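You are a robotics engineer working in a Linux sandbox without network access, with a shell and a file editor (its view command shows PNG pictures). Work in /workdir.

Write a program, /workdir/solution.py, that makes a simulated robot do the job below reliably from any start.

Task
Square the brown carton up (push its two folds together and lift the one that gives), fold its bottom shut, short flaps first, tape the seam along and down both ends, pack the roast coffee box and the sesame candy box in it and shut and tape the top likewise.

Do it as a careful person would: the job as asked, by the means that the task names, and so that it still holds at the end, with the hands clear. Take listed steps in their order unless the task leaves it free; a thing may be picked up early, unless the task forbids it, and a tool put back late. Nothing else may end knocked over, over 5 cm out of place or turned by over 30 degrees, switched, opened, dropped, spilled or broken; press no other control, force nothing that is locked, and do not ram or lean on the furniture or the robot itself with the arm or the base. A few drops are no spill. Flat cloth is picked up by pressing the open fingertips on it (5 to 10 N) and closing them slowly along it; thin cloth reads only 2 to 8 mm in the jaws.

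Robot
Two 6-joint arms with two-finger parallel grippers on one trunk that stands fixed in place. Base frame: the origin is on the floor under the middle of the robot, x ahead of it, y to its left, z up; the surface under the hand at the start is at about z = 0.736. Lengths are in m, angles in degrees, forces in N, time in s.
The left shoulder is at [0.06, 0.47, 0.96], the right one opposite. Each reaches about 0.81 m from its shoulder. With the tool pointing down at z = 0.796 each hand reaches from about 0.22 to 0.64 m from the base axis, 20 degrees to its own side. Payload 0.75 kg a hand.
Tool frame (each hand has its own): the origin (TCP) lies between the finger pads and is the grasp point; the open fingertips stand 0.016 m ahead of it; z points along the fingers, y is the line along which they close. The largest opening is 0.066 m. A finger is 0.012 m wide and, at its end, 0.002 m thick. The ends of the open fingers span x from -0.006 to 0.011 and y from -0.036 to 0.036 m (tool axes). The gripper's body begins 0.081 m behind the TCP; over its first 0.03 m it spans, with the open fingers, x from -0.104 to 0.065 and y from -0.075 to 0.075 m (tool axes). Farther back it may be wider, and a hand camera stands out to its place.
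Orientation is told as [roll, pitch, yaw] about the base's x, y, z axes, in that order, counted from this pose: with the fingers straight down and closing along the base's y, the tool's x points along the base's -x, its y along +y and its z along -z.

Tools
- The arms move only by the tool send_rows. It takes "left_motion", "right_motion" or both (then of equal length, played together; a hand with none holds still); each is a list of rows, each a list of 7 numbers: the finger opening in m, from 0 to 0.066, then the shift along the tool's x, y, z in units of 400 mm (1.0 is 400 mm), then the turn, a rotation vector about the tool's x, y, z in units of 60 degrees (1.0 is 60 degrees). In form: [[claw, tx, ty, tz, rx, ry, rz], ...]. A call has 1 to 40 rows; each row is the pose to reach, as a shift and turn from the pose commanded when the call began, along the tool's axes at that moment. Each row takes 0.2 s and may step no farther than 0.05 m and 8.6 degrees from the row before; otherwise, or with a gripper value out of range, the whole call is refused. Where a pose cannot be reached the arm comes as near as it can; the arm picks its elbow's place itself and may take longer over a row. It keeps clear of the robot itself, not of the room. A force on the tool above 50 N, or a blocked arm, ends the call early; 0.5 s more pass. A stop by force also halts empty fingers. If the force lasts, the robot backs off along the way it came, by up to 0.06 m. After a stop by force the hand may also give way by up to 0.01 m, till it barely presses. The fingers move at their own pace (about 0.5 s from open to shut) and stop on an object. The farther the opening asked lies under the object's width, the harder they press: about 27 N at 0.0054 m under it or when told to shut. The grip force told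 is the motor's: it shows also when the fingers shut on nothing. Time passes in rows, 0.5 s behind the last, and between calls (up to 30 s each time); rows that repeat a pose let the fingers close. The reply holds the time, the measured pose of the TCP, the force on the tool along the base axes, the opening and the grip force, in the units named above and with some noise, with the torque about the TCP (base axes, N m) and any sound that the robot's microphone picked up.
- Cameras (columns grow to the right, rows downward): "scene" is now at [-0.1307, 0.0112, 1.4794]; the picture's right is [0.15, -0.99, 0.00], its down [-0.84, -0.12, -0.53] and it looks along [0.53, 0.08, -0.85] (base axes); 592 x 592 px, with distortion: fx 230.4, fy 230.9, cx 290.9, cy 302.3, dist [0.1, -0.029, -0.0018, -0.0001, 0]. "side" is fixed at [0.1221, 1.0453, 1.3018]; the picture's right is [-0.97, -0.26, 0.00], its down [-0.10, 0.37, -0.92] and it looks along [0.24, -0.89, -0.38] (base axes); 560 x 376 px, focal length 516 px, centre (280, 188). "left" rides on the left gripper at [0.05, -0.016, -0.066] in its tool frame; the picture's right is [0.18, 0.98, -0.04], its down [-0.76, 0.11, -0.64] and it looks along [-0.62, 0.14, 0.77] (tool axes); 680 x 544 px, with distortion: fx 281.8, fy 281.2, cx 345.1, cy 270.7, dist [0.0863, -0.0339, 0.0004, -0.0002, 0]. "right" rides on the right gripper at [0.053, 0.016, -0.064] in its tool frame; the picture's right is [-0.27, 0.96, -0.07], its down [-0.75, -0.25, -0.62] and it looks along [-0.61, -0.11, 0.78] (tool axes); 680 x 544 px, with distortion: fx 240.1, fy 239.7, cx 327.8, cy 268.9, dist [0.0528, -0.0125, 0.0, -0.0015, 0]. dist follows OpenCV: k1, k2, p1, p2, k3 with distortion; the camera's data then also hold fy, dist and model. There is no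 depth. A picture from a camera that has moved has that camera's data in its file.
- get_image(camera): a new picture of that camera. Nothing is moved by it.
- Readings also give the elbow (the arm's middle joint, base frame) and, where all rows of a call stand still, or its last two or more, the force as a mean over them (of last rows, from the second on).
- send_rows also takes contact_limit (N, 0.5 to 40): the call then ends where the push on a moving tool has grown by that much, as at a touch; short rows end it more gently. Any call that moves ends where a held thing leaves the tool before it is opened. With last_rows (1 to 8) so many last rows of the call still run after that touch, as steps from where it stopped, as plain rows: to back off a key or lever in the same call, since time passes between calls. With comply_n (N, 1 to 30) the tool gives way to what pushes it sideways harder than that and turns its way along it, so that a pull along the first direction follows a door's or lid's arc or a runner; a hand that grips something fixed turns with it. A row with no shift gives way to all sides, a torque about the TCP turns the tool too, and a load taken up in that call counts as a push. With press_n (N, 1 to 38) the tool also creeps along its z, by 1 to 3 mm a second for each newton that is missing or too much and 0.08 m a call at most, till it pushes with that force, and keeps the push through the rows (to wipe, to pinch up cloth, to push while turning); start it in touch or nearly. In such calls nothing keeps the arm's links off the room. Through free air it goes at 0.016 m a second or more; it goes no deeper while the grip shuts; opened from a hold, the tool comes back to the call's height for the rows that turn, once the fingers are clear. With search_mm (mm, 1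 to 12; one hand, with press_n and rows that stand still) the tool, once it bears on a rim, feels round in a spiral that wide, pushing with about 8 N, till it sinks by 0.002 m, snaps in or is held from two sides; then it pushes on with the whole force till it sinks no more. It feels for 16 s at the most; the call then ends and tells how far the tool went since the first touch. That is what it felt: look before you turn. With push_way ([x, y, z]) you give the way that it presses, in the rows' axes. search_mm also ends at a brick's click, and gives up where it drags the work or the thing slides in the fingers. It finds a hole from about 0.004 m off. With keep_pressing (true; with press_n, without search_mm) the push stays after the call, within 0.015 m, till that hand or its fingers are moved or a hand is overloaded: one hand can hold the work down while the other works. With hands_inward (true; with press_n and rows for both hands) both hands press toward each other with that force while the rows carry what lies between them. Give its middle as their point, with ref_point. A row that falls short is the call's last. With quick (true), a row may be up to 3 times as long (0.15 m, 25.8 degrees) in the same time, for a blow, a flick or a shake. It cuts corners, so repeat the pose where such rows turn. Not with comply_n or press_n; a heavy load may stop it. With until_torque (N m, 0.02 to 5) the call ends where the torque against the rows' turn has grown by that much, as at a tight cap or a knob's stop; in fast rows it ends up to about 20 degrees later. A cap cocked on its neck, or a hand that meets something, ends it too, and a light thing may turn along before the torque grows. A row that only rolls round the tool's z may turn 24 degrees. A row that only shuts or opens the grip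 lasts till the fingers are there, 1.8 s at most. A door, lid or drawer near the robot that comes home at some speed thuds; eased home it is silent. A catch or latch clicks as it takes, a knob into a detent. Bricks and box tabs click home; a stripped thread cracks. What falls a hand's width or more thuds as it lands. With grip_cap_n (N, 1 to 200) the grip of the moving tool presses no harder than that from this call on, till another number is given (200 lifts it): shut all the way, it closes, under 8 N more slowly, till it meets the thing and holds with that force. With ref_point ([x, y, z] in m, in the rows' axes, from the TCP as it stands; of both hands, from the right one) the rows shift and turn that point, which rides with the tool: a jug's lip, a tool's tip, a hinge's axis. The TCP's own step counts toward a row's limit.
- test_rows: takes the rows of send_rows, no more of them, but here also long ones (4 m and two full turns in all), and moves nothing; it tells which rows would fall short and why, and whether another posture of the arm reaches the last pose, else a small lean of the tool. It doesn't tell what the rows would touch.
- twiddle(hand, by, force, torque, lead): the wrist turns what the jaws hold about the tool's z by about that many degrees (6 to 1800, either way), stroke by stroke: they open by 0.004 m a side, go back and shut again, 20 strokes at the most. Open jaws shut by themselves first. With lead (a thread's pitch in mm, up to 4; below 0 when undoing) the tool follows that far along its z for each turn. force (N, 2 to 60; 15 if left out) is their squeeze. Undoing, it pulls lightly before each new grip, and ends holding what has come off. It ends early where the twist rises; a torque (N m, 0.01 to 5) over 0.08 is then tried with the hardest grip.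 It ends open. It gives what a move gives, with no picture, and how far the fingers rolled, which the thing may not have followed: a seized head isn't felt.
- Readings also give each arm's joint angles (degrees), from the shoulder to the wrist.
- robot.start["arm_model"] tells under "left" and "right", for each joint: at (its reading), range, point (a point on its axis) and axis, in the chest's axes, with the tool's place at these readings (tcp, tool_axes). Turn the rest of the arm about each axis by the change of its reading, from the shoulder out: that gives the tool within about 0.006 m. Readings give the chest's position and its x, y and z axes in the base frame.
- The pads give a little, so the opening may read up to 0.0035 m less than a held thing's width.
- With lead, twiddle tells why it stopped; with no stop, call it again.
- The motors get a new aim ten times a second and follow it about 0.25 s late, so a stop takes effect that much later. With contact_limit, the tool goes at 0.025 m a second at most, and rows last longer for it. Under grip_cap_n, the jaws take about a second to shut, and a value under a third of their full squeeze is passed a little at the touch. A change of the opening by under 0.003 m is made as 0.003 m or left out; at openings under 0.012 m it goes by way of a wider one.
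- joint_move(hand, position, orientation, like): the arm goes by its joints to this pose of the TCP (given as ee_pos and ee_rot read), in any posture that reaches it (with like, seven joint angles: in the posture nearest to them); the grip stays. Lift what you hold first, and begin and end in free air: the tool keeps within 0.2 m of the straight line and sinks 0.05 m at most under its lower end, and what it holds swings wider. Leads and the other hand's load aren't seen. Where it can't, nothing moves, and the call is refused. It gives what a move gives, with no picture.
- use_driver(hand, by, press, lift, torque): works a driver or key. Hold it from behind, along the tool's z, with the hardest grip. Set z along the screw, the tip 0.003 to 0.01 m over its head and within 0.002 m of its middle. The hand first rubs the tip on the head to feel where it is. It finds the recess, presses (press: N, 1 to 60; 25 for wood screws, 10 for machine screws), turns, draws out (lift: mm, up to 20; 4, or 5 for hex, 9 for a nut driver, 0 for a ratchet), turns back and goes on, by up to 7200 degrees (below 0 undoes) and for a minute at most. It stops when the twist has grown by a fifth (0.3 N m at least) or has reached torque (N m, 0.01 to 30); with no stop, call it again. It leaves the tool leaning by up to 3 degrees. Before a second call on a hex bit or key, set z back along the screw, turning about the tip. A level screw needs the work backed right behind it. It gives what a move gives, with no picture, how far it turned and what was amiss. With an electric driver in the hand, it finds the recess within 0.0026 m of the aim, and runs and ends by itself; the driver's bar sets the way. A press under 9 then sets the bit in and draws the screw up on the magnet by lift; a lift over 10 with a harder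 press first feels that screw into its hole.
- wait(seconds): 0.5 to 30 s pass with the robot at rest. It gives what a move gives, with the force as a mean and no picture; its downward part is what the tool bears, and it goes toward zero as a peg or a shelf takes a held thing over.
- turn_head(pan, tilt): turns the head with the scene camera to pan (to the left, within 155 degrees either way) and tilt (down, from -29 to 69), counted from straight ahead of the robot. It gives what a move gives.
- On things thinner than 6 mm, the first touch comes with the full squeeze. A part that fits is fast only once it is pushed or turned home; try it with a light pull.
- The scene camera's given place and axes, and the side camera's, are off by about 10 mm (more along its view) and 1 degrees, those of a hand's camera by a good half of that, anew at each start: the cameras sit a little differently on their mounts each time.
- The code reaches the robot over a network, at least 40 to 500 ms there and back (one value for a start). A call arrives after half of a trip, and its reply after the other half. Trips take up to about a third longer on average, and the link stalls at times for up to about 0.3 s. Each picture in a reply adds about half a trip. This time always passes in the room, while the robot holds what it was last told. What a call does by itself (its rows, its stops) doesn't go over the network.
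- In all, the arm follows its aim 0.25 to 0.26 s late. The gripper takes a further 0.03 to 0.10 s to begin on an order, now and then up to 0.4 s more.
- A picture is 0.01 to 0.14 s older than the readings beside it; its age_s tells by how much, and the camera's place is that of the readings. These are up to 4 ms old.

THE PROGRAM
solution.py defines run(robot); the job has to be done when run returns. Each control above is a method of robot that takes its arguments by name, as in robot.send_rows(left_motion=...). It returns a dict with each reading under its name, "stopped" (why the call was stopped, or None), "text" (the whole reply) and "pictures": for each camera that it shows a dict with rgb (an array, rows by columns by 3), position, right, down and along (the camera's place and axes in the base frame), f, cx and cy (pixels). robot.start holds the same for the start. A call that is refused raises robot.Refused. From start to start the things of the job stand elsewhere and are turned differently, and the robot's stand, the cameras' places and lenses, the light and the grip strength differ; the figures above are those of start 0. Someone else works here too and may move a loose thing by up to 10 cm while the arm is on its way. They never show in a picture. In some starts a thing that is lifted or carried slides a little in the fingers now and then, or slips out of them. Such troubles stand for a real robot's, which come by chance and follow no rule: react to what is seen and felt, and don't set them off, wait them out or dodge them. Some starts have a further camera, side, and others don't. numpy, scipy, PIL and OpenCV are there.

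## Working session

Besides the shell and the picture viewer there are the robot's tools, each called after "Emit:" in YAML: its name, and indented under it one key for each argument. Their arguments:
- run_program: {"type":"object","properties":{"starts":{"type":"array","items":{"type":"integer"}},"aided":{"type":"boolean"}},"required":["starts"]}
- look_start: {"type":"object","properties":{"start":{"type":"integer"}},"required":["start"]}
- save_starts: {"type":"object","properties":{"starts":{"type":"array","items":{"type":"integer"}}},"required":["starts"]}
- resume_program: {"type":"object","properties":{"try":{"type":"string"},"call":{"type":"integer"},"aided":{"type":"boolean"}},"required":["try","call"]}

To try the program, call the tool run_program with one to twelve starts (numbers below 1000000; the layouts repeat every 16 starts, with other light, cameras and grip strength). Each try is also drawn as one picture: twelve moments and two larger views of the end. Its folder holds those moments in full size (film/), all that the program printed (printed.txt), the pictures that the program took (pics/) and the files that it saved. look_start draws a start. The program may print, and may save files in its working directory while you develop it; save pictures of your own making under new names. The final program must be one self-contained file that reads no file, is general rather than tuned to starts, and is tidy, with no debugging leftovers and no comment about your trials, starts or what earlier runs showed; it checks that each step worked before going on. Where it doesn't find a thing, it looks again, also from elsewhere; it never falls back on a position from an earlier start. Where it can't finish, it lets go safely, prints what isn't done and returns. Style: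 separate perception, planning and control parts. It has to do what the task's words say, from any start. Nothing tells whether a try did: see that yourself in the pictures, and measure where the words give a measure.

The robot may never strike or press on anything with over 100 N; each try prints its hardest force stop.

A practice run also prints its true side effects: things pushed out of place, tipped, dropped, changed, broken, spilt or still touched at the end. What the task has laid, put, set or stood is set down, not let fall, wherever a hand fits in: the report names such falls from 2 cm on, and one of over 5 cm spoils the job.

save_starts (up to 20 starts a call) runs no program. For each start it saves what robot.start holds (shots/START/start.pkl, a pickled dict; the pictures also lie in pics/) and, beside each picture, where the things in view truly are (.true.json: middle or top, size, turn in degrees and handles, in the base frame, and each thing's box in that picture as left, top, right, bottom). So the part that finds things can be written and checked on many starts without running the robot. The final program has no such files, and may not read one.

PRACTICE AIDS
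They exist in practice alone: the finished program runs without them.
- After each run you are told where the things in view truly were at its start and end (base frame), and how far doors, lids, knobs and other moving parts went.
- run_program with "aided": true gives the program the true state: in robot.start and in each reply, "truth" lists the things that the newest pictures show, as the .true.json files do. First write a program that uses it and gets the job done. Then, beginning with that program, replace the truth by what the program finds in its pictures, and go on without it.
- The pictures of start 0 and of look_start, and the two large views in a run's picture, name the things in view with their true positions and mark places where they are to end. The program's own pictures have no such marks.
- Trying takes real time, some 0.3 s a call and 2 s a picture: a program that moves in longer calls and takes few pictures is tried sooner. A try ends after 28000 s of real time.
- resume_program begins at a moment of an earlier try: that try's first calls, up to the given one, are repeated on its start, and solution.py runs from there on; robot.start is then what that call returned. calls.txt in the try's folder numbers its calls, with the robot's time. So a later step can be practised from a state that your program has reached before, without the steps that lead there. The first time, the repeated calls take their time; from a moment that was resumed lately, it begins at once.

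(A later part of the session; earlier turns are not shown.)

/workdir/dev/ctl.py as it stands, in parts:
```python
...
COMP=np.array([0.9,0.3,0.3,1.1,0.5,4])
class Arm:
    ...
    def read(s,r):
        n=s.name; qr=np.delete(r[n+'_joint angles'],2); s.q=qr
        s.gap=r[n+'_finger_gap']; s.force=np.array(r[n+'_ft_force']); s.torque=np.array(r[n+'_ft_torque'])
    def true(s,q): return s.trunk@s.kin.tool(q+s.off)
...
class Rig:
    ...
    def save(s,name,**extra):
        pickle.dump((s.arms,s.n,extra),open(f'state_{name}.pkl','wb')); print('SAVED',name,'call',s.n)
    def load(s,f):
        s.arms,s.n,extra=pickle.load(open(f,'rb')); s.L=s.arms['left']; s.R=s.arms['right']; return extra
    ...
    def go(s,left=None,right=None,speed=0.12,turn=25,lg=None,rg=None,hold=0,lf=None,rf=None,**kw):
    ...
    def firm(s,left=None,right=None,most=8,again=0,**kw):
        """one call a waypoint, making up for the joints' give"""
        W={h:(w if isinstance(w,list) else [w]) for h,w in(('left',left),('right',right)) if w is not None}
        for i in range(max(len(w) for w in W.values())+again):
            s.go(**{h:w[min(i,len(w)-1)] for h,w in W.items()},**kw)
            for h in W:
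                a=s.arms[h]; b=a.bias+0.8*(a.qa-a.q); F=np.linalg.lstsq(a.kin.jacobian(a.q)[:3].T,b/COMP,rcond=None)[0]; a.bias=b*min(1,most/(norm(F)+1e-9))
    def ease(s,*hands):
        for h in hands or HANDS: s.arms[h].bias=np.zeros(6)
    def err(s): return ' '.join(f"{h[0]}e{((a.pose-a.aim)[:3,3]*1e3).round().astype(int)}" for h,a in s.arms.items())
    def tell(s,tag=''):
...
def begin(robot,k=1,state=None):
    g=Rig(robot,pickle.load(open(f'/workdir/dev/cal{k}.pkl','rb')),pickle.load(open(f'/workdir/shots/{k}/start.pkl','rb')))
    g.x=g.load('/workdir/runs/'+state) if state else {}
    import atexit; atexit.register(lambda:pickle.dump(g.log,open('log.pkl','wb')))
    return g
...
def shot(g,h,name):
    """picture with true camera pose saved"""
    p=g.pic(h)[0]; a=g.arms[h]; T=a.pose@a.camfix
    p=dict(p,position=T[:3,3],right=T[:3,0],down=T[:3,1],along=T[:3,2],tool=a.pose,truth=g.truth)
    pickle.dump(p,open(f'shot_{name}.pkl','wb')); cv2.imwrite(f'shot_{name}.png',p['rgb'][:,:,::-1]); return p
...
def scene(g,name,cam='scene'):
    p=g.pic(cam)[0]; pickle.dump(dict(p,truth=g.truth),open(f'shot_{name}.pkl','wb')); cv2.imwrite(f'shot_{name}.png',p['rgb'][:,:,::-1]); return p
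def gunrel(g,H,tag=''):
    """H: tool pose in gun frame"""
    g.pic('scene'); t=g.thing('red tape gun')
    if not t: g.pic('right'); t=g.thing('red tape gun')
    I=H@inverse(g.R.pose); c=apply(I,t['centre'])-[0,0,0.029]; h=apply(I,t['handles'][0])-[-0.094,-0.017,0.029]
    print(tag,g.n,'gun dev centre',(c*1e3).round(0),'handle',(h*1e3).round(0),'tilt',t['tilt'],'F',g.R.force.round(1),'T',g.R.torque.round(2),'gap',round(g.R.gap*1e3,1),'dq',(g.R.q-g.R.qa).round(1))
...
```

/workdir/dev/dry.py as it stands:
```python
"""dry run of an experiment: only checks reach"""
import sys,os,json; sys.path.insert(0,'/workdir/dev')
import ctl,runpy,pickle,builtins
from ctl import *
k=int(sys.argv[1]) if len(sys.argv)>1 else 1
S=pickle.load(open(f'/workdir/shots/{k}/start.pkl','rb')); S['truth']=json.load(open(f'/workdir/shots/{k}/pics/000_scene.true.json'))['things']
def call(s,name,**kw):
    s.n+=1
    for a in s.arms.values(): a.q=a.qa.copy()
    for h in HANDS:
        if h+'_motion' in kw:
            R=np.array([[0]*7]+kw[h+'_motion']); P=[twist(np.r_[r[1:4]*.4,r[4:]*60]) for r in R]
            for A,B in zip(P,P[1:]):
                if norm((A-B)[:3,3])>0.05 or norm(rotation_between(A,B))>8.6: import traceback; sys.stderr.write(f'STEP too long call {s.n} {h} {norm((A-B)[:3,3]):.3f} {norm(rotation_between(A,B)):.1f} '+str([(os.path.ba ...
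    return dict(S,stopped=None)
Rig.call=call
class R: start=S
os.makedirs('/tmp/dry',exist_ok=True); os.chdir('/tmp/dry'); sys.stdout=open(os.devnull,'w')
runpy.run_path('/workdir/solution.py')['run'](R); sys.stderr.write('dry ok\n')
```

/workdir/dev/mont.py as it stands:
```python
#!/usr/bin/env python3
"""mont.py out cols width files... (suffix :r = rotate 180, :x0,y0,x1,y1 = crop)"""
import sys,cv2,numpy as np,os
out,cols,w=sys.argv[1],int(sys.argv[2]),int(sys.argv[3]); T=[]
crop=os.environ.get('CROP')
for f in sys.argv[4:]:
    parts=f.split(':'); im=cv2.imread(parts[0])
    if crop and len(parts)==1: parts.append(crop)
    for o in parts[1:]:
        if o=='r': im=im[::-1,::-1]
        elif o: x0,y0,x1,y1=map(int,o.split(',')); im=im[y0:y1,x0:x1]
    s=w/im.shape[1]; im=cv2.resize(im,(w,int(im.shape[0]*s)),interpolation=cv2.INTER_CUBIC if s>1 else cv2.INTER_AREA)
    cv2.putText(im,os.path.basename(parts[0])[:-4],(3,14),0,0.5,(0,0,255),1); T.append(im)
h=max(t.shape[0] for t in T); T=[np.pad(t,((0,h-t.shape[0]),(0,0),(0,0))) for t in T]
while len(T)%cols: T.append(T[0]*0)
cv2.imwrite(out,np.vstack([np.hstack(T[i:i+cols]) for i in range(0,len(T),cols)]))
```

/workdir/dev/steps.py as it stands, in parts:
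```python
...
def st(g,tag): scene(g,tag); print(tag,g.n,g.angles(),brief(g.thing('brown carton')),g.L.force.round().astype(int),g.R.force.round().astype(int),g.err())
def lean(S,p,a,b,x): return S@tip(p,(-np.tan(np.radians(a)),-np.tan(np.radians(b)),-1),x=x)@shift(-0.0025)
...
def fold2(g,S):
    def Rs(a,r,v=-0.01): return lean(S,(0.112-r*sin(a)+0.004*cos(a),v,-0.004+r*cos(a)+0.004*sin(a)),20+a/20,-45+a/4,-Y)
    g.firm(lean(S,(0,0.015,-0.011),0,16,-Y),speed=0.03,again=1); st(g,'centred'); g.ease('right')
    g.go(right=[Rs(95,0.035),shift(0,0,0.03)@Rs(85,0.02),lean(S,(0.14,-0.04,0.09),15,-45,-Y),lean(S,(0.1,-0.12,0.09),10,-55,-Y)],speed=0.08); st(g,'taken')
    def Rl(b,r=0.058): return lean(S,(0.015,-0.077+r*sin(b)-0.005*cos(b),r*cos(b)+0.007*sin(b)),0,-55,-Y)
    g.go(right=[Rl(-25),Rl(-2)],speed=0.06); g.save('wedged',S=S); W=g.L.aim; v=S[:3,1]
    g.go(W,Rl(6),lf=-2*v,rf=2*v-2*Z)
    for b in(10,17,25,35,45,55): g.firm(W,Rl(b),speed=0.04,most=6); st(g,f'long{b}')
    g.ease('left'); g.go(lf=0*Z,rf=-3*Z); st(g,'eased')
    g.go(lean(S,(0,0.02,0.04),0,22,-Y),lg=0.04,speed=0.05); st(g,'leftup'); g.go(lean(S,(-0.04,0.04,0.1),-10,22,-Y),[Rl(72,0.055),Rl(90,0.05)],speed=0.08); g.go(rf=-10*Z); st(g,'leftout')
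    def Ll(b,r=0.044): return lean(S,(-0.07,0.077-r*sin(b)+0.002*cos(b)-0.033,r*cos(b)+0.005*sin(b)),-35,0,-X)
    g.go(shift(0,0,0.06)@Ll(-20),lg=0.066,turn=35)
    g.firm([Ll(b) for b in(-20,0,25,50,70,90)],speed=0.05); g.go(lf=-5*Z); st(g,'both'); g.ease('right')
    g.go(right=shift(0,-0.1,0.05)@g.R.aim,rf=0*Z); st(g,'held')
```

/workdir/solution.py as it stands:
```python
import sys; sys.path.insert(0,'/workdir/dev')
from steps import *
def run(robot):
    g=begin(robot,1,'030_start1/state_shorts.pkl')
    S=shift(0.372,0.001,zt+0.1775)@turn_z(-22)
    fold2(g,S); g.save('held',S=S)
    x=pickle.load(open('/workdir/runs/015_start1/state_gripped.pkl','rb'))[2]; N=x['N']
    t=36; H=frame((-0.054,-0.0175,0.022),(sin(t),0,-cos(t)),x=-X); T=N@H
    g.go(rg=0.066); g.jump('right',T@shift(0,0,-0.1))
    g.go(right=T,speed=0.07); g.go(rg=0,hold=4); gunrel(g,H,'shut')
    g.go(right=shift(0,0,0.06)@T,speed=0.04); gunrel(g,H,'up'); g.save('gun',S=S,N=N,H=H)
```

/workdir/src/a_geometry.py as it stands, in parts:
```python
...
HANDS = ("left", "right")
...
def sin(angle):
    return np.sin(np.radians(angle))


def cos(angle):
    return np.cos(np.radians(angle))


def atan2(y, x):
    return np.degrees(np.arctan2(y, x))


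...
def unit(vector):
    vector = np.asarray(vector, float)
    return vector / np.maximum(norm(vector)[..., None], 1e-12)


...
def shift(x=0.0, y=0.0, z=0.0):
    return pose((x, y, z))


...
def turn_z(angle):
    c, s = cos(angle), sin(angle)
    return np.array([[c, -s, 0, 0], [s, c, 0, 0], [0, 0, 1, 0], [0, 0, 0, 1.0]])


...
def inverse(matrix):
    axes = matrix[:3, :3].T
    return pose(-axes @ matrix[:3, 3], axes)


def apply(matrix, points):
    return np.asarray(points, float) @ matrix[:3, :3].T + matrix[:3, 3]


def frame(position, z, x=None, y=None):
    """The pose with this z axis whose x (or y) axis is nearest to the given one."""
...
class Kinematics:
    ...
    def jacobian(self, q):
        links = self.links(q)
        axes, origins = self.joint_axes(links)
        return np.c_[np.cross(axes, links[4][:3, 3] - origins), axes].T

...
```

Emit:
resume_program:
  try: "runs/030_start1"
  call: 98
  aided: true

```text
start 1: the program ran to its end; ended at 218 s after 44 calls; force stops 0; side effects: gift carton left bottom is still touched; parcel gun is still touched; gift carton back bottom is still touched; gift carton front bottom is still touched; picture: runs/034_start1/film.png
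truly, at the start (base frame, m): brown carton middle [0.355, -0.009, 0.745], turned -109.0 degrees; roast coffee box middle [0.574, 0.076, 0.774], turned 138.0 degrees; brown carton inside top [0.313, 0.005, 0.821], turned -109.0 degrees; sesame candy box middle [0.395, 0.201, 0.764], turned 95.0 degrees; brown carton back wall middle [0.307, -0.152, 0.754], turned to 178.0 degrees (shut 90.0, open 0.0); brown carton back top flap middle [0.392, -0.18, 0.754], turned to 0.0 degrees (shut 90.0, open 0.0); brown carton back bottom flap middle [0.223, -0.123, 0.754], turned to 0.0 degrees (shut 90.0, open 0.0); brown carton front top flap middle [0.439, -0.038, 0.745], turned to 0.0 degrees (shut 90.0, open 0.0); brown carton left wall middle [0.366, 0.024, 0.751], turned to 2.0 degrees (shut 90.0, open 0.0); brown carton front bottom flap middle [0.271, 0.019, 0.745], turned to 0.0 degrees (shut 90.0, open 0.0); brown carton left top flap middle [0.447, -0.003, 0.751], turned to 0.0 degrees (shut 90.0, open 0.0); brown carton left bottom flap middle [0.286, 0.051, 0.751], turned to 0.0 degrees (shut 90.0, open 0.0); red tape gun middle [0.488, -0.407, 0.772], turned 14.0 degrees
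truly, at the end (base frame, m): brown carton middle [0.374, -0.022, 0.869], turned 11.0 degrees; roast coffee box middle [0.499, 0.419, 0.774], turned 138.0 degrees; brown carton inside top [0.36, 0.053, 0.914], turned 11.0 degrees; sesame candy box middle [0.356, 0.47, 0.764], turned 95.0 degrees; brown carton left bottom flap middle [0.289, 0.039, 0.921], turned to 82.2 degrees (shut 90.0, open 0.0); red tape gun middle [0.485, -0.407, 0.827], turned 13.0 degrees; brown carton front bottom flap middle [0.373, -0.014, 0.957], turned to 12.5 degrees (shut 90.0, open 0.0); brown carton left wall middle [0.251, 0.032, 0.869], turned to 88.8 degrees (shut 90.0, open 0.0); brown carton back bottom flap middle [0.348, 0.129, 0.958], turned to -0.1 degrees (shut 90.0, open 0.0); brown carton back wall middle [0.348, 0.129, 0.869], turned to 91.2 degrees (shut 90.0, open 0.0); brown carton right bottom flap middle [0.435, 0.068, 0.928], turned to 72.7 degrees (shut 90.0, open 0.0); brown carton left top flap middle [0.251, 0.032, 0.784], turned to -1.1 degrees (shut 90.0, open 0.0); brown carton front top flap middle [0.374, -0.023, 0.781], turned to -0.3 degrees (shut 90.0, open 0.0); brown carton right wall middle [0.471, 0.075, 0.869], turned to 88.8 degrees (shut 90.0, open 0.0); brown carton back top flap middle [0.348, 0.129, 0.781], turned to 0.7 degrees (shut 90.0, open 0.0); brown carton right top flap middle [0.471, 0.074, 0.784], turned to 0.8 degrees (shut 90.0, open 0.0)
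truly, parts that move: brown carton back wall turns from 90 (shut) to 0 (open) degrees: 178 at the start, 90.3 to 178 on the way, 91.2 at the end; brown carton back top flap turns from 90 (shut) to 0 (open) degrees: 0 at the start, 0 to 4.2 on the way, 0.7 at the end; brown carton back bottom flap turns from 90 (shut) to 0 (open) degrees: 0 at the start, -3.5 to 0 on the way, -0.1 at the end; brown carton front top flap turns from 90 (shut) to 0 (open) degrees: 0 at the start, -1.6 to 0 on the way, -0.3 at the end; brown carton left wall turns from 90 (shut) to 0 (open) degrees: 2 at the start, 2 to 89.7 on the way, 88.8 at the end; brown carton front bottom flap turns from 90 (shut) to 0 (open) degrees: 0 at the start, 0 to 43.6 on the way, 12.5 at the end; brown carton left top flap turns from 90 (shut) to 0 (open) degrees: 0 at the start, -1.1 to 0 on the way, -1.1 at the end; brown carton left bottom flap turns from 90 (shut) to 0 (open) degrees: 0 at the start, 0 to 102.9 on the way, 82.2 at the end
centred 101 bbf=-3 btf=1 bw=92 fbf=1 ftf=-1 lbf=101 ltf=-1 lw=88 rbf=99 rtf=1 rw=88 ([0.342, -0.069, 0.869], -21.0, 90) [-7  5  1] [-2 -4 16] le[-1 -1 -2] re[-1  3  8]
taken 103 bbf=-4 btf=2 bw=92 fbf=1 ftf=-2 lbf=97 ltf=-1 lw=88 rbf=96 rtf=1 rw=88 ([0.344, -0.067, 0.869], -21.0, 90) [-7  5  2] [5 3 0] le[ 3  1 -1] re[1 0 2]
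SAVED wedged call 104
long10 107 bbf=-3 btf=2 bw=92 fbf=5 ftf=-1 lbf=96 ltf=-1 lw=88 rbf=96 rtf=1 rw=88 ([0.347, -0.067, 0.87], -21.0, 90) [-1  3  3] [-5 -7  0] le[5 0 0] re[ 0 -1 -5]
long17 109 bbf=-2 btf=2 bw=92 fbf=8 ftf=-1 lbf=97 ltf=-1 lw=88 rbf=97 rtf=1 rw=88 ([0.348, -0.066, 0.872], -21.0, 91) [3 1 4] [-4 -8  1] le[6 2 0] re[ 0 -2 -2]
long25 111 bbf=-2 btf=2 bw=92 fbf=14 ftf=-1 lbf=97 ltf=-1 lw=88 rbf=97 rtf=1 rw=88 ([0.35, -0.065, 0.874], -21.0, 92) [4 1 3] [-5 -9  2] le[7 3 0] re[ 3 -2  2]
long35 113 bbf=-2 btf=2 bw=91 fbf=22 ftf=-1 lbf=97 ltf=-1 lw=89 rbf=98 rtf=1 rw=89 ([0.351, -0.063, 0.876], -21.0, 92) [4 2 2] [ -6 -10   4] le[8 4 0] re[ 1 -1  0]
long45 115 bbf=-2 btf=3 bw=91 fbf=33 ftf=-1 lbf=97 ltf=-1 lw=89 rbf=98 rtf=1 rw=89 ([0.351, -0.063, 0.875], -21.0, 92) [6 1 3] [ -6 -10   4] le[8 4 0] re[ 1 -1  1]
long55 117 bbf=-2 btf=4 bw=91 fbf=44 ftf=-1 lbf=96 ltf=-1 lw=89 rbf=96 rtf=1 rw=89 ([0.353, -0.062, 0.871], -21.0, 91) [6 3 3] [ -6 -11   6] le[ 8  4 -1] re[ 2 -2  1]
eased 119 bbf=-2 btf=4 bw=91 fbf=44 ftf=-1 lbf=95 ltf=-1 lw=89 rbf=96 rtf=1 rw=89 ([0.353, -0.061, 0.869], -21.0, 90) [1 4 3] [-2 -9  6] le[ 8  5 -1] re[1 0 0]
leftup 121 bbf=-1 btf=2 bw=90 fbf=16 ftf=-1 lbf=81 ltf=-1 lw=90 rbf=79 rtf=1 rw=90 ([0.364, -0.025, 0.869], -22.0, 90) [ 0 -1 -4] [-3 -4  0] le[ 0 -1 -1] re[-7  6 -3]
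leftout 124 bbf=-1 btf=2 bw=90 fbf=16 ftf=-1 lbf=81 ltf=-1 lw=90 rbf=79 rtf=1 rw=90 ([0.367, -0.02, 0.869], -22.0, 90) [ 7 -7  2] [1 1 1] le[0 0 1] re[ -9   1 -20]
both 133 bbf=-0 btf=1 bw=91 fbf=13 ftf=-0 lbf=82 ltf=-1 lw=89 rbf=73 rtf=1 rw=89 ([0.374, -0.022, 0.869], 11.0, 90) [ 0  2 24] [0 0 2] le[ 2 -1  9] re[ -9   0 -21]
held 135 bbf=-0 btf=1 bw=91 fbf=12 ftf=-0 lbf=82 ltf=-1 lw=89 rbf=73 rtf=1 rw=89 ([0.374, -0.022, 0.869], 11.0, 90) [-1  1 24] [ 5  3 -1] le[ 2 -1  9] re[2 0 2]
SAVED held call 135
shut 140 gun dev centre [0. 0. 0.] handle [ 0. -0.  0.] tilt 0 F [-3.5 -1.   2.4] T [ 0.1  -0.04  0.07] gap 21.6 dq [ 0.1 -0.  -0.2  0.3 -0.2 -0.7]
up 142 gun dev centre [0. 1. 1.] handle [1. 0. 1.] tilt 1 F [ 2.1  0.  -6.2] T [-0.15  0.33 -0.12] gap 21.6 dq [ 0.1  0.6  0.3  0.5 -0.3 -0.2]
SAVED gun call 142
```

```bash
cd /workdir
python3 - <<'E'
s=open('dev/steps.py').read()
i=s.index("W=g.L.aim; v=S[:3,1]")
s=s[:i-2]+'''
def fold3(g,S):
    def Rl(b,r=0.058): return lean(S,(0.015-b/3000,-0.077+0.005+r*sin(b)-0.005*cos(b),r*cos(b)+0.007*sin(b)),0,-55+b/9,-Y)
    W=g.L.aim; v=S[:3,1]
    g.go(W,Rl(6),lf=-2*v,rf=2*v-2*Z)
    g.firm(W,[Rl(b) for b in(12,20,30,45,60)],speed=0.04,most=6); st(g,'long60')
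    g.firm(W,[Rl(75,0.055),Rl(90,0.052)],speed=0.04,most=6,lf=0*Z,rf=-4*Z); st(g,'long90')
    g.ease(); g.go(lf=0*Z,rf=-14*Z); st(g,'eased')
    g.go([lean(S,(0,0.02,0.04),0,16,-Y),lean(S,(-0.04,0.04,0.1),-10,22,-Y)],lg=0.04,speed=0.08); st(g,'leftout'); g.save('one',S=S)
    def Ll(b,r): return lean(S,(-0.05,0.077+0.004-r*sin(b)+0.002*cos(b)-0.033,r*cos(b)+0.005*sin(b)),-35,0,-X)
    g.go(shift(0,0,0.05)@Ll(-20,0.055),lg=0.066,turn=35); g.go(Ll(-20,0.055))
    g.firm([Ll(b,0.055) for b in(-2,8,18,30,45)],speed=0.05,most=7); st(g,'second45')
    g.firm([Ll(60,0.052),Ll(75,0.048),Ll(90,0.044)],speed=0.05,most=9); st(g,'second90'); g.ease(); g.go(lf=-22*Z); st(g,'both')
    g.go(right=shift(0,-0.1,0.05)@g.R.aim,rf=0*Z); st(g,'held')
'''
open('dev/steps.py','w').write(s)
s=open('dev/ctl.py').read()
s=s.replace("""        for h in hands or HANDS: s.arms[h].bias=np.zeros(6)""","""        for h in hands or HANDS:
            a=s.arms[h]; a.push=a.push+np.linalg.lstsq(a.kin.jacobian(a.q)[:3].T,a.bias/COMP,rcond=None)[0]*keep; a.bias=np.zeros(6)""").replace("def ease(s,*hands):","def ease(s,*hands,keep=0):")
open('dev/ctl.py','w').write(s)
E
sed -i 's/g.ease(); g.go(lf/g.ease(keep=1); g.go(lf/' dev/steps.py
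sed -i 's#030_start1/state_shorts#034_start1/state_wedged#; s/fold2/fold3/' solution.py; python3 dev/dry.py 2>&1 | tail -3
```

```text
dry ok
```

Emit:
resume_program:
  try: "runs/034_start1"
  call: 104
  aided: true

```text
start 1: the program ran to its end; ended at 220 s after 37 calls; force stops 0; side effects: gift carton back bottom is still touched; gift carton front bottom is still touched; parcel gun is still touched; picture: runs/035_start1/film.png
truly, at the start (base frame, m): brown carton middle [0.355, -0.009, 0.745], turned -109.0 degrees; roast coffee box middle [0.574, 0.076, 0.774], turned 138.0 degrees; brown carton inside top [0.313, 0.005, 0.821], turned -109.0 degrees; sesame candy box middle [0.395, 0.201, 0.764], turned 95.0 degrees; brown carton back wall middle [0.307, -0.152, 0.754], turned to 178.0 degrees (shut 90.0, open 0.0); brown carton back top flap middle [0.392, -0.18, 0.754], turned to 0.0 degrees (shut 90.0, open 0.0); brown carton back bottom flap middle [0.223, -0.123, 0.754], turned to 0.0 degrees (shut 90.0, open 0.0); brown carton front top flap middle [0.439, -0.038, 0.745], turned to 0.0 degrees (shut 90.0, open 0.0); brown carton left wall middle [0.366, 0.024, 0.751], turned to 2.0 degrees (shut 90.0, open 0.0); brown carton front bottom flap middle [0.271, 0.019, 0.745], turned to 0.0 degrees (shut 90.0, open 0.0); brown carton left top flap middle [0.447, -0.003, 0.751], turned to 0.0 degrees (shut 90.0, open 0.0); brown carton left bottom flap middle [0.286, 0.051, 0.751], turned to 0.0 degrees (shut 90.0, open 0.0); red tape gun middle [0.488, -0.407, 0.772], turned 14.0 degrees
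truly, at the end (base frame, m): brown carton middle [0.343, -0.062, 0.869], turned -24.0 degrees; roast coffee box middle [0.499, 0.419, 0.774], turned 138.0 degrees; brown carton inside top [0.375, 0.008, 0.914], turned -24.0 degrees; sesame candy box middle [0.356, 0.47, 0.764], turned 95.0 degrees; brown carton left bottom flap middle [0.31, 0.036, 0.916], turned to 90.0 degrees (shut 90.0, open 0.0); brown carton front bottom flap middle [0.359, -0.027, 0.92], turned to 90.2 degrees (shut 90.0, open 0.0); red tape gun middle [0.487, -0.407, 0.827], turned 14.0 degrees; brown carton left wall middle [0.276, 0.053, 0.869], turned to 87.8 degrees (shut 90.0, open 0.0); brown carton back bottom flap middle [0.396, 0.041, 0.92], turned to 90.3 degrees (shut 90.0, open 0.0); brown carton back wall middle [0.412, 0.075, 0.869], turned to 92.2 degrees (shut 90.0, open 0.0); brown carton right bottom flap middle [0.445, -0.023, 0.916], turned to 90.0 degrees (shut 90.0, open 0.0); brown carton left top flap middle [0.275, 0.053, 0.784], turned to -1.1 degrees (shut 90.0, open 0.0); brown carton front top flap middle [0.343, -0.062, 0.781], turned to 0.5 degrees (shut 90.0, open 0.0); brown carton back top flap middle [0.412, 0.075, 0.781], turned to 0.8 degrees (shut 90.0, open 0.0); brown carton right top flap middle [0.479, -0.04, 0.784], turned to 0.8 degrees (shut 90.0, open 0.0); carton leaflet middle [0.757, -0.111, 0.876], turned -88.0 degrees
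truly, parts that move: brown carton back wall turns from 90 (shut) to 0 (open) degrees: 178 at the start, 91.9 to 178 on the way, 92.2 at the end; brown carton back top flap turns from 90 (shut) to 0 (open) degrees: 0 at the start, -1.4 to 2.3 on the way, 0.8 at the end; brown carton back bottom flap turns from 90 (shut) to 0 (open) degrees: 0 at the start, -3.5 to 90.3 on the way, 90.3 at the end; brown carton front top flap turns from 90 (shut) to 0 (open) degrees: 0 at the start, -1.6 to 2.7 on the way, 0.5 at the end; brown carton left wall turns from 90 (shut) to 0 (open) degrees: 2 at the start, 2 to 88.1 on the way, 87.8 at the end; brown carton front bottom flap turns from 90 (shut) to 0 (open) degrees: 0 at the start, 0 to 90.4 on the way, 90.2 at the end; brown carton left top flap turns from 90 (shut) to 0 (open) degrees: 0 at the start, -1.1 to 0 on the way, -1.1 at the end; brown carton left bottom flap turns from 90 (shut) to 0 (open) degrees: 0 at the start, 0 to 102.9 on the way, 90 at the end
long60 111 bbf=-2 btf=2 bw=93 fbf=52 ftf=-2 lbf=96 ltf=-1 lw=87 rbf=96 rtf=1 rw=87 ([0.346, -0.059, 0.869], -24.0, 90) [6 2 3] [ -4 -11   4] le[ 8  4 -1] re[2 0 2]
long90 114 bbf=-2 btf=-0 bw=93 fbf=86 ftf=1 lbf=95 ltf=-1 lw=87 rbf=96 rtf=1 rw=87 ([0.341, -0.061, 0.869], -24.0, 90) [ 3 -1  2] [ 2 -4  5] le[4 0 0] re[2 2 4]
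eased 116 bbf=-2 btf=-0 bw=93 fbf=90 ftf=1 lbf=95 ltf=-1 lw=87 rbf=96 rtf=1 rw=87 ([0.341, -0.062, 0.869], -24.0, 90) [-2  2  0] [-1 -1 16] le[4 0 0] re[-3  5  0]
leftout 118 bbf=-2 btf=-0 bw=93 fbf=90 ftf=1 lbf=90 ltf=-1 lw=87 rbf=90 rtf=1 rw=87 ([0.341, -0.061, 0.869], -24.0, 90) [ 5 -6  2] [-1 -1 17] le[ 0 -1  0] re[-3  5  0]
SAVED one call 118
second45 126 bbf=50 btf=-1 bw=93 fbf=90 ftf=3 lbf=90 ltf=-1 lw=87 rbf=90 rtf=1 rw=87 ([0.34, -0.064, 0.869], -24.0, 90) [ 1 10  2] [-3 -3 18] le[-2 -4  6] re[-3  5  0]
second90 130 bbf=77 btf=-1 bw=92 fbf=90 ftf=3 lbf=90 ltf=-1 lw=88 rbf=90 rtf=1 rw=88 ([0.34, -0.064, 0.869], -24.0, 90) [-5  8 25] [-1 -6 16] le[ -9 -11  19] re[-2  4 -1]
both 132 bbf=87 btf=-1 bw=92 fbf=90 ftf=2 lbf=90 ltf=-1 lw=88 rbf=90 rtf=1 rw=88 ([0.342, -0.064, 0.869], -24.0, 90) [-6  8 33] [-2 -5 14] le[-10  -9  10] re[-1  4 -1]
held 134 bbf=90 btf=1 bw=92 fbf=90 ftf=1 lbf=90 ltf=-1 lw=88 rbf=90 rtf=1 rw=88 ([0.343, -0.062, 0.869], -24.0, 90) [-4  0 31] [3 4 0] le[-9 -7  3] re[0 3 3]
SAVED held call 134
shut 139 gun dev centre [1. 0. 2.] handle [ 2. -0.  0.] tilt 0 F [-5.2 -0.8  4.9] T [0.02 0.13 0.02] gap 21.6 dq [-0.2  0.3 -0.3 -0.3 -0.1 -0.1]
up 141 gun dev centre [2. 0. 2.] handle [2. 0. 1.] tilt 0 F [ 1.  -0.9 -4.3] T [-0.14  0.31  0.  ] gap 21.6 dq [ 0.   0.7  0.1 -1.2 -0.3  0.9]
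SAVED gun call 141
```

```bash
cd /workdir
cat >> dev/steps.py <<'E'
ROLLER=np.array([0.1405,-0.051,0.029]); RR=0.0122
def gun(p,d,phi):
    d=unit(d); return frame(p,np.cross(Z,d),x=-(cos(phi)*Z+sin(phi)*d))@shift(*-ROLLER)
E
cat > solution.py <<'E'
import sys; sys.path.insert(0,'/workdir/dev')
from steps import *
def run(robot):
    g=begin(robot,1,'035_start1/state_gun.pkl'); N=g.x['N']; H=g.x['H']
    S=shift(0.3775,0.0065,zt+0.1795)@turn_z(-24); u=S[:3,0]
    P=lambda x,z,phi:S@gun((x,0,z),-X,phi)@H
    def see(t): st(g,t); shot(g,'left','l'+t)
    g.go(lf=-15*Z)
    g.go(right=[shift(0,0,0.1)@g.R.aim,shift(-0.05,-0.25,0)@P(0.14,0.03,0),P(0.145,0.04,0)],speed=0.1); gunrel(g,H,'over'); see('over'); g.save('over',S=S,N=N,H=H)
    g.firm(right=[P(0.14,-0.055,0),P(0.132,-0.055,0)],speed=0.06); g.go(right=P(0.114+RR,-0.055,0),speed=0.03); g.go(rf=-5*u,lf=-15*Z+4*u); see('wall')
    g.go(right=P(0.114+RR,-0.003,0),speed=0.03); see('up')
    for a in(30,60,90): g.go(right=P(0.114+RR*cos(a),RR*sin(a),a/9),speed=0.03,rf=-5*u*cos(a)-8*Z*sin(a),lf=-15*Z+4*u*cos(a))
    see('edge')
    g.go(right=P(0.03,RR,10),speed=0.03); see('along'); gunrel(g,H,'along'); g.save('along',S=S,N=N,H=H)
E
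python3 dev/dry.py 2>&1 | tail -3
```

```text
dry ok
```

Emit:
resume_program:
  try: "runs/035_start1"
  call: 141
  aided: true

```text
start 1: the program ran to its end; ended at 247 s after 24 calls; force stops 0; side effects: gift carton back bottom is still touched; gift carton front bottom is still touched; parcel gun is still touched; picture: runs/036_start1/film.png
truly, at the start (base frame, m): brown carton middle [0.355, -0.009, 0.745], turned -109.0 degrees; roast coffee box middle [0.574, 0.076, 0.774], turned 138.0 degrees; brown carton inside top [0.313, 0.005, 0.821], turned -109.0 degrees; sesame candy box middle [0.395, 0.201, 0.764], turned 95.0 degrees; brown carton back wall middle [0.307, -0.152, 0.754], turned to 178.0 degrees (shut 90.0, open 0.0); brown carton back top flap middle [0.392, -0.18, 0.754], turned to 0.0 degrees (shut 90.0, open 0.0); brown carton back bottom flap middle [0.223, -0.123, 0.754], turned to 0.0 degrees (shut 90.0, open 0.0); brown carton front top flap middle [0.439, -0.038, 0.745], turned to 0.0 degrees (shut 90.0, open 0.0); brown carton left wall middle [0.366, 0.024, 0.751], turned to 2.0 degrees (shut 90.0, open 0.0); brown carton front bottom flap middle [0.271, 0.019, 0.745], turned to 0.0 degrees (shut 90.0, open 0.0); brown carton left top flap middle [0.447, -0.003, 0.751], turned to 0.0 degrees (shut 90.0, open 0.0); brown carton left bottom flap middle [0.286, 0.051, 0.751], turned to 0.0 degrees (shut 90.0, open 0.0); red tape gun middle [0.488, -0.407, 0.772], turned 14.0 degrees
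truly, at the end (base frame, m): brown carton middle [0.343, -0.061, 0.869], turned -24.0 degrees; roast coffee box middle [0.499, 0.419, 0.774], turned 138.0 degrees; brown carton inside top [0.375, 0.008, 0.914], turned -24.0 degrees; sesame candy box middle [0.356, 0.47, 0.764], turned 95.0 degrees; brown carton left bottom flap middle [0.31, 0.037, 0.916], turned to 90.0 degrees (shut 90.0, open 0.0); brown carton front bottom flap middle [0.359, -0.027, 0.92], turned to 90.3 degrees (shut 90.0, open 0.0); red tape gun middle [0.473, -0.05, 1.065], turned -32.0 degrees; brown carton left wall middle [0.276, 0.054, 0.869], turned to 87.7 degrees (shut 90.0, open 0.0); brown carton back bottom flap middle [0.396, 0.041, 0.92], turned to 90.3 degrees (shut 90.0, open 0.0); brown carton back wall middle [0.412, 0.076, 0.869], turned to 92.3 degrees (shut 90.0, open 0.0); brown carton right bottom flap middle [0.445, -0.022, 0.916], turned to 90.0 degrees (shut 90.0, open 0.0); brown carton left top flap middle [0.275, 0.054, 0.784], turned to -1.1 degrees (shut 90.0, open 0.0); brown carton front top flap middle [0.343, -0.062, 0.781], turned to -0.1 degrees (shut 90.0, open 0.0); brown carton right wall middle [0.48, -0.039, 0.869], turned to 87.7 degrees (shut 90.0, open 0.0); brown carton back top flap middle [0.412, 0.075, 0.781], turned to 1.4 degrees (shut 90.0, open 0.0); carton leaflet middle [0.757, -0.111, 0.876], turned -88.0 degrees
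truly, parts that move: brown carton back wall turns from 90 (shut) to 0 (open) degrees: 178 at the start, 91.9 to 178 on the way, 92.3 at the end; brown carton back top flap turns from 90 (shut) to 0 (open) degrees: 0 at the start, -1.4 to 2.3 on the way, 1.4 at the end; brown carton back bottom flap turns from 90 (shut) to 0 (open) degrees: 0 at the start, -3.5 to 90.3 on the way, 90.3 at the end; brown carton front top flap turns from 90 (shut) to 0 (open) degrees: 0 at the start, -1.6 to 2.7 on the way, -0.1 at the end; brown carton left wall turns from 90 (shut) to 0 (open) degrees: 2 at the start, 2 to 88.1 on the way, 87.7 at the end; brown carton front bottom flap turns from 90 (shut) to 0 (open) degrees: 0 at the start, 0 to 90.4 on the way, 90.3 at the end; brown carton left top flap turns from 90 (shut) to 0 (open) degrees: 0 at the start, -1.1 to 0 on the way, -1.1 at the end; brown carton left bottom flap turns from 90 (shut) to 0 (open) degrees: 0 at the start, 0 to 97.4 on the way, 90 at the end
over 145 gun dev centre [ 1. -1. -0.] handle [ 2. -2. -1.] tilt 89 F [-11.1  -6.6  -9. ] T [ 0.1  -0.02 -0.03] gap 21.6 dq [ 0.2 -0.2  1.8  0.2 -0.4 -0.1]
over 146 bbf=90 btf=1 bw=92 fbf=90 ftf=0 lbf=90 ltf=-1 lw=88 rbf=90 rw=88 ([0.343, -0.062, 0.869], -24.0, 90) [-5  1 24] [-11  -7  -9] le[-8 -7  3] re[-3  2 -9]
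SAVED over call 147
wall 152 bbf=90 btf=2 bw=92 fbf=90 ftf=-0 lbf=90 ltf=-1 lw=88 rbf=90 rw=88 ([0.343, -0.061, 0.869], -24.0, 90) [-8  6 22] [ 7  3 -5] le[-8 -6  2] re[-7  7 -1]
up 155 bbf=90 btf=2 bw=92 fbf=90 ftf=-0 lbf=90 ltf=-1 lw=88 rbf=90 rw=88 ([0.343, -0.061, 0.869], -24.0, 90) [-8  6 21] [-4 -8 -8] le[-8 -6  3] re[-10   8   5]
edge 160 bbf=90 btf=2 bw=92 fbf=90 ftf=-0 lbf=90 ltf=-1 lw=88 rbf=90 rw=88 ([0.344, -0.061, 0.869], -24.0, 90) [-4 -1 25] [10  6 -1] le[-8 -6  3] re[  7  -6 -25]
  ! 162 {'heard': 'rip'}
along 163 bbf=90 btf=1 bw=92 fbf=90 ftf=-0 lbf=90 ltf=-1 lw=88 rbf=90 rw=88 ([0.343, -0.061, 0.869], -24.0, 90) [-4  1 26] [15  4 -3] le[-8 -6  3] re[ 32 -25 -23]
along 165 gun dev centre [-1. 13. -1.] handle [ 5. -7.  2.] tilt 84 F [15.4  4.3 -2.7] T [-0.49 -1.23  0.2 ] gap 25.2 dq [-3.6  1.1  1.3 -2.   0.  -2.2]
SAVED along call 165
```

```bash
cd /workdir/runs/036_start1; python3 ../../dev/mont.py /workdir/view/a.png 3 520 shot_wall.png:220,130,420,310 shot_edge.png:220,130,420,310 shot_along.png:220,130,420,310 shot_lwall.png:r shot_ledge.png:r shot_lalong.png:r
```

```text
(no output)
```

View /workdir/view/a.png

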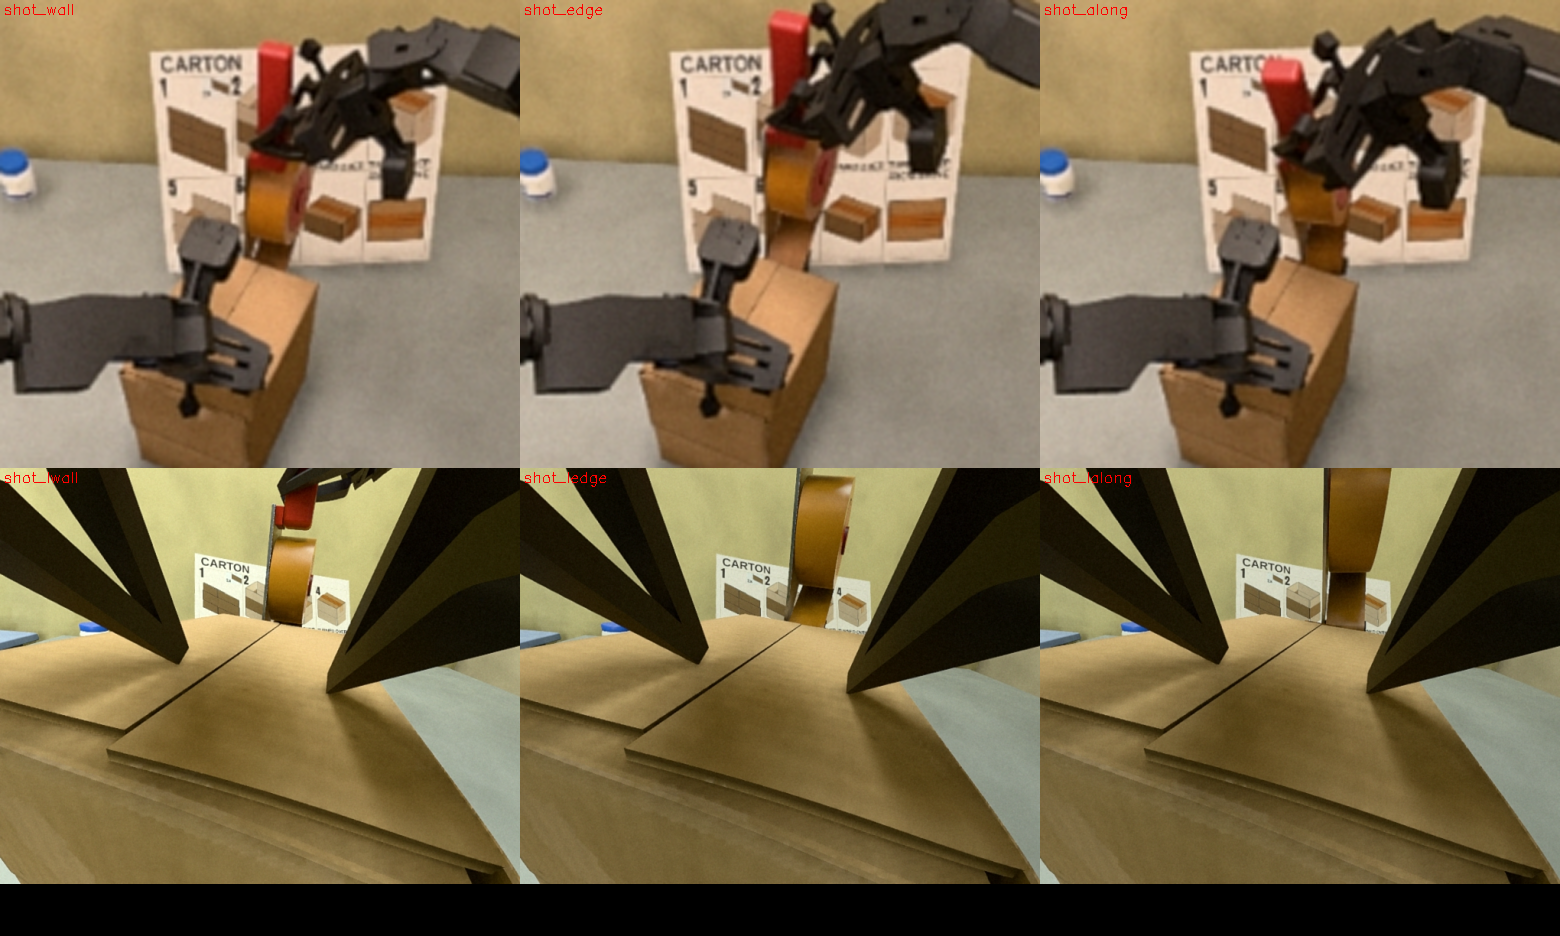

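```bash
cd /workdir/runs/036_start1; cat > /workdir/dev/roller.py <<'E'
import sys; sys.path.insert(0,'/workdir/dev')
from steps import *
arms,n,x=pickle.load(open(sys.argv[1],'rb')); I=inverse(x['S']); H=x['H']
for n,h,qc,qa,q,way,F,T in pickle.load(open('log.pkl','rb')):
    if h=='right':
        a=arms[h]; G=I@a.true(q)@inverse(H); print(n,(apply(I@a.true(qa)@inverse(H),ROLLER)*1e3).round(),(apply(G,ROLLER)*1e3).round(),'phi',atan2(G[0,0],-G[2,0]).round(),'side',atan2(G[1,0],-G[2,0]).round(),'F',(I[:3,:3]@F).round(),'T',(I[:3,:3]@T).round(2),'dq',(q-qc).round(1))
E
python3 /workdir/dev/roller.py state_over.pkl; cd ../014_start1; python3 ../../dev/mont.py /workdir/view/a.png 2 760 shot_g2.png:r shot_g3.png:r
```

```text
142 [ 411. -286.  -91.] [ 410. -289.  -98.] phi 89.0 side 89.0 F [ 3. -1. -4.] T [-0.24  0.23 -0.03] dq [-0.2  2.1  0.9  0.5 -0.3 -0.6]
143 [ 172. -134.   35.] [ 169. -136.   28.] phi -1.0 side -1.0 F [-6. -5. -8.] T [0.03 0.11 0.08] dq [-0.1  0.5  2.  -0.4  0.3 -0.4]
144 [145.   0.  40.] [139.  -2.  31.] phi -1.0 side -1.0 F [ -7. -11.  -9.] T [ 0.1   0.02 -0.03] dq [ 0.   0.3  3.1  0.1 -0.4 -0.5]
148 [140.   0. -55.] [140.  -4. -67.] phi -0.0 side -1.0 F [ 6. 10. -3.] T [-0.05  0.11  0.02] dq [-0.2  2.6  0.8 -0.3  0.2 -0.2]
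149 [132.   0. -55.] [130.  -0. -57.] phi -0.0 side -0.0 F [ 6.  9. -3.] T [-0.    0.08  0.08] dq [-0.1  3.1  0.3 -0.6  0.6 -0.1]
150 [126.   0. -55.] [127.  -1. -56.] phi -0.0 side 0.0 F [ 6.  9. -3.] T [-0.06  0.02  0.05] dq [-0.3  3.   0.5 -0.4  0.4  0.1]
151 [126.  -0. -55.] [118.   3. -56.] phi 1.0 side -0.0 F [ 6.  5. -5.] T [ 0.06 -0.45 -0.04] dq [-1.6  3.   0.5 -1.4 -0.1 -0.3]
154 [126.  -0.  -3.] [117.   3.   1.] phi 1.0 side 0.0 F [-0. -8. -8.] T [ 0.03 -0.56  0.03] dq [-1.6  1.2  1.5 -1.   0.1 -1.2]
157 [125.   0.   6.] [117.  -3.  -6.] phi 3.0 side -1.0 F [ 9.  8. -3.] T [ 0.03 -0.41  0.07] dq [-1.7  2.5  1.2 -0.4 -0.2 -1.5]
158 [120.  -0.  11.] [118.  -8. -11.] phi 6.0 side -3.0 F [ 8.  9. -2.] T [-0.07 -0.27  0.04] dq [-1.3  2.8  0.4 -0.7  0.5 -0.6]
159 [114.  -0.  12.] [120. -13. -12.] phi 9.0 side -3.0 F [ 7.  9. -1.] T [-0.02 -0.08  0.09] dq [-1.   2.9  0.1 -0.2  0.9 -0.8]
162 [30. -0. 12.] [ 80. -21. -10.] phi 13.0 side -4.0 F [12. 10. -3.] T [ 0.05 -1.32  0.2 ] dq [-3.7  2.5  0.5 -2.1 -0.  -2.5]
```

View /workdir/view/a.png

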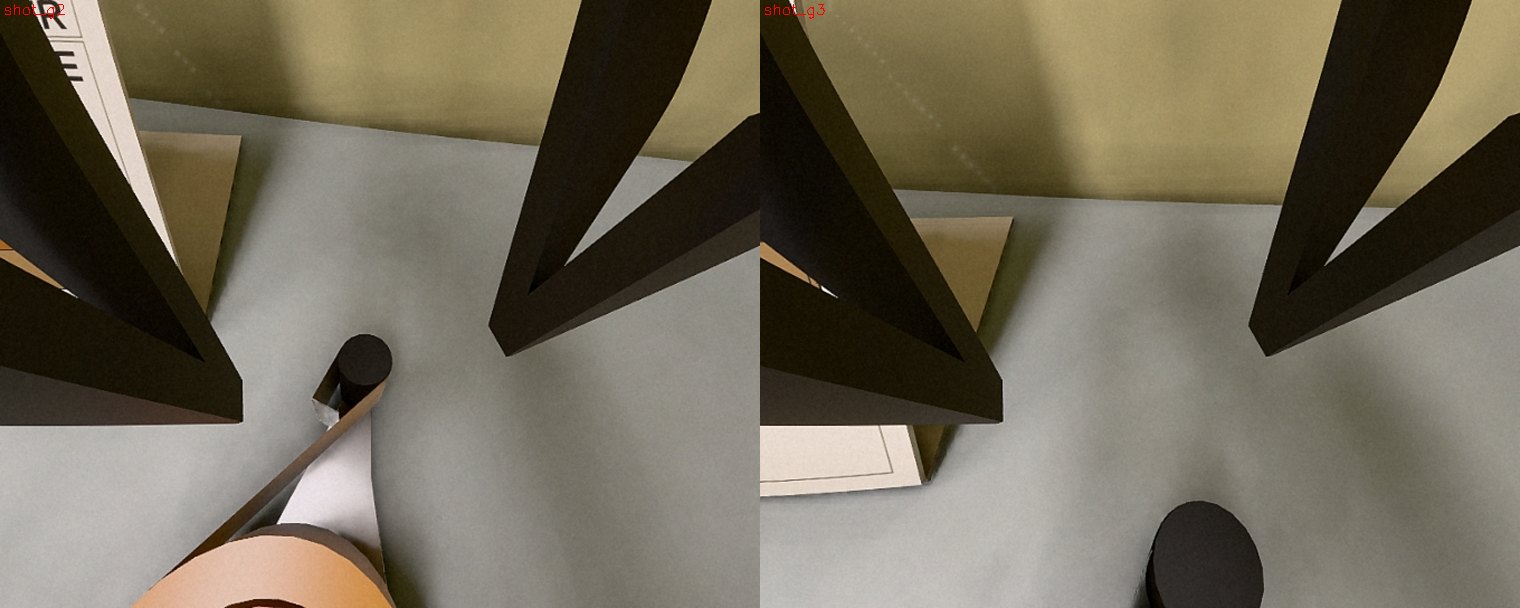

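```bash
cd /workdir && cat > solution.py <<'E'
import sys; sys.path.insert(0,'/workdir/dev')
from steps import *
def run(robot):
    g=begin(robot,1,'036_start1/state_along.pkl'); N=g.x['N']; H=g.x['H']; S=g.x['S']; u=S[:3,0]
    P=lambda x,z,phi:S@gun((x,0,z),-X,phi)@H
    def see(t): scene(g,t); shot(g,'left','l'+t)
    g.go(right=P(0.12,-0.01,5),rf=0*Z,speed=0.04); see('a'); gunrel(g,H,'a')
    for i,(x,z) in enumerate(((0.12,0.015),(0.12,0.04),(0.09,0.04),(0.06,0.03),(0.06,0.0),(0.03,0.0))):
        g.go(right=P(x,z,5),speed=0.03); see(f'b{i}')
    gunrel(g,H,'b')
E
python3 dev/dry.py 2>&1 | tail -3
```

```text
dry ok
```

Emit:
resume_program:
  try: "runs/036_start1"
  call: 165
  aided: true

```text
start 1: the program ran to its end; ended at 262 s after 23 calls; force stops 0; side effects: gift carton back bottom is still touched; gift carton front bottom is still touched; parcel gun is still touched; picture: runs/037_start1/film.png
truly, at the start (base frame, m): brown carton middle [0.355, -0.009, 0.745], turned -109.0 degrees; roast coffee box middle [0.574, 0.076, 0.774], turned 138.0 degrees; brown carton inside top [0.313, 0.005, 0.821], turned -109.0 degrees; sesame candy box middle [0.395, 0.201, 0.764], turned 95.0 degrees; brown carton back wall middle [0.307, -0.152, 0.754], turned to 178.0 degrees (shut 90.0, open 0.0); brown carton back top flap middle [0.392, -0.18, 0.754], turned to 0.0 degrees (shut 90.0, open 0.0); brown carton back bottom flap middle [0.223, -0.123, 0.754], turned to 0.0 degrees (shut 90.0, open 0.0); brown carton front top flap middle [0.439, -0.038, 0.745], turned to 0.0 degrees (shut 90.0, open 0.0); brown carton left wall middle [0.366, 0.024, 0.751], turned to 2.0 degrees (shut 90.0, open 0.0); brown carton front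 bottom flap middle [0.271, 0.019, 0.745], turned to 0.0 degrees (shut 90.0, open 0.0); brown carton left top flap middle [0.447, -0.003, 0.751], turned to 0.0 degrees (shut 90.0, open 0.0); brown carton left bottom flap middle [0.286, 0.051, 0.751], turned to 0.0 degrees (shut 90.0, open 0.0); red tape gun middle [0.488, -0.407, 0.772], turned 14.0 degrees
truly, at the end (base frame, m): brown carton middle [0.344, -0.061, 0.869], turned -24.0 degrees; roast coffee box middle [0.499, 0.419, 0.774], turned 138.0 degrees; brown carton inside top [0.375, 0.008, 0.914], turned -24.0 degrees; sesame candy box middle [0.356, 0.47, 0.764], turned 95.0 degrees; brown carton left bottom flap middle [0.31, 0.037, 0.916], turned to 90.0 degrees (shut 90.0, open 0.0); brown carton front bottom flap middle [0.359, -0.027, 0.92], turned to 90.3 degrees (shut 90.0, open 0.0); red tape gun middle [0.437, -0.026, 1.076], turned -76.0 degrees; brown carton left wall middle [0.276, 0.054, 0.869], turned to 87.7 degrees (shut 90.0, open 0.0); brown carton back bottom flap middle [0.397, 0.041, 0.92], turned to 90.3 degrees (shut 90.0, open 0.0); brown carton back wall middle [0.412, 0.076, 0.869], turned to 92.3 degrees (shut 90.0, open 0.0); brown carton left top flap middle [0.276, 0.054, 0.784], turned to -1.1 degrees (shut 90.0, open 0.0); brown carton front top flap middle [0.343, -0.062, 0.781], turned to -0.1 degrees (shut 90.0, open 0.0); brown carton back top flap middle [0.412, 0.075, 0.781], turned to 1.4 degrees (shut 90.0, open 0.0)
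truly, parts that move: brown carton back wall turns from 90 (shut) to 0 (open) degrees: 178 at the start, 92.2 to 178 on the way, 92.3 at the end; brown carton back top flap turns from 90 (shut) to 0 (open) degrees: 0 at the start, 0 to 1.6 on the way, 1.4 at the end; brown carton back bottom flap turns from 90 (shut) to 0 (open) degrees: 0 at the start, 0 to 90.3 on the way, 90.3 at the end; brown carton front top flap turns from 90 (shut) to 0 (open) degrees: 0 at the start, -0.3 to 0.5 on the way, -0.1 at the end; brown carton left wall turns from 90 (shut) to 0 (open) degrees: 2 at the start, 2 to 87.8 on the way, 87.7 at the end; brown carton front bottom flap turns from 90 (shut) to 0 (open) degrees: 0 at the start, 0 to 90.3 on the way, 90.3 at the end; brown carton left top flap turns from 90 (shut) to 0 (open) degrees: 0 at the start, -1.1 to 0 on the way, -1.1 at the end; brown carton left bottom flap turns from 90 (shut) to 0 (open) degrees: 0 at the start, 0 to 90 on the way, 90 at the end
a 169 gun dev centre [ 3. -5.  8.] handle [ 3.  3. -2.] tilt 86 F [-6.7 -3.7  2. ] T [ 0.23  0.54 -0.11] gap 21.6 dq [ 0.4 -1.5 -0.5  0.9 -0.5  0.8]
  ! 182 {'heard': 'snap, rip'}
  ! 185 {'heard': 'rip'}
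b 188 gun dev centre [ 4. -4.  4.] handle [4. 2. 2.] tilt 89 F [5.3 5.9 1.8] T [-0.01  0.16  0.07] gap 21.6 dq [-0.3 -1.  -0.6  0.2 -0.   0.2]
```

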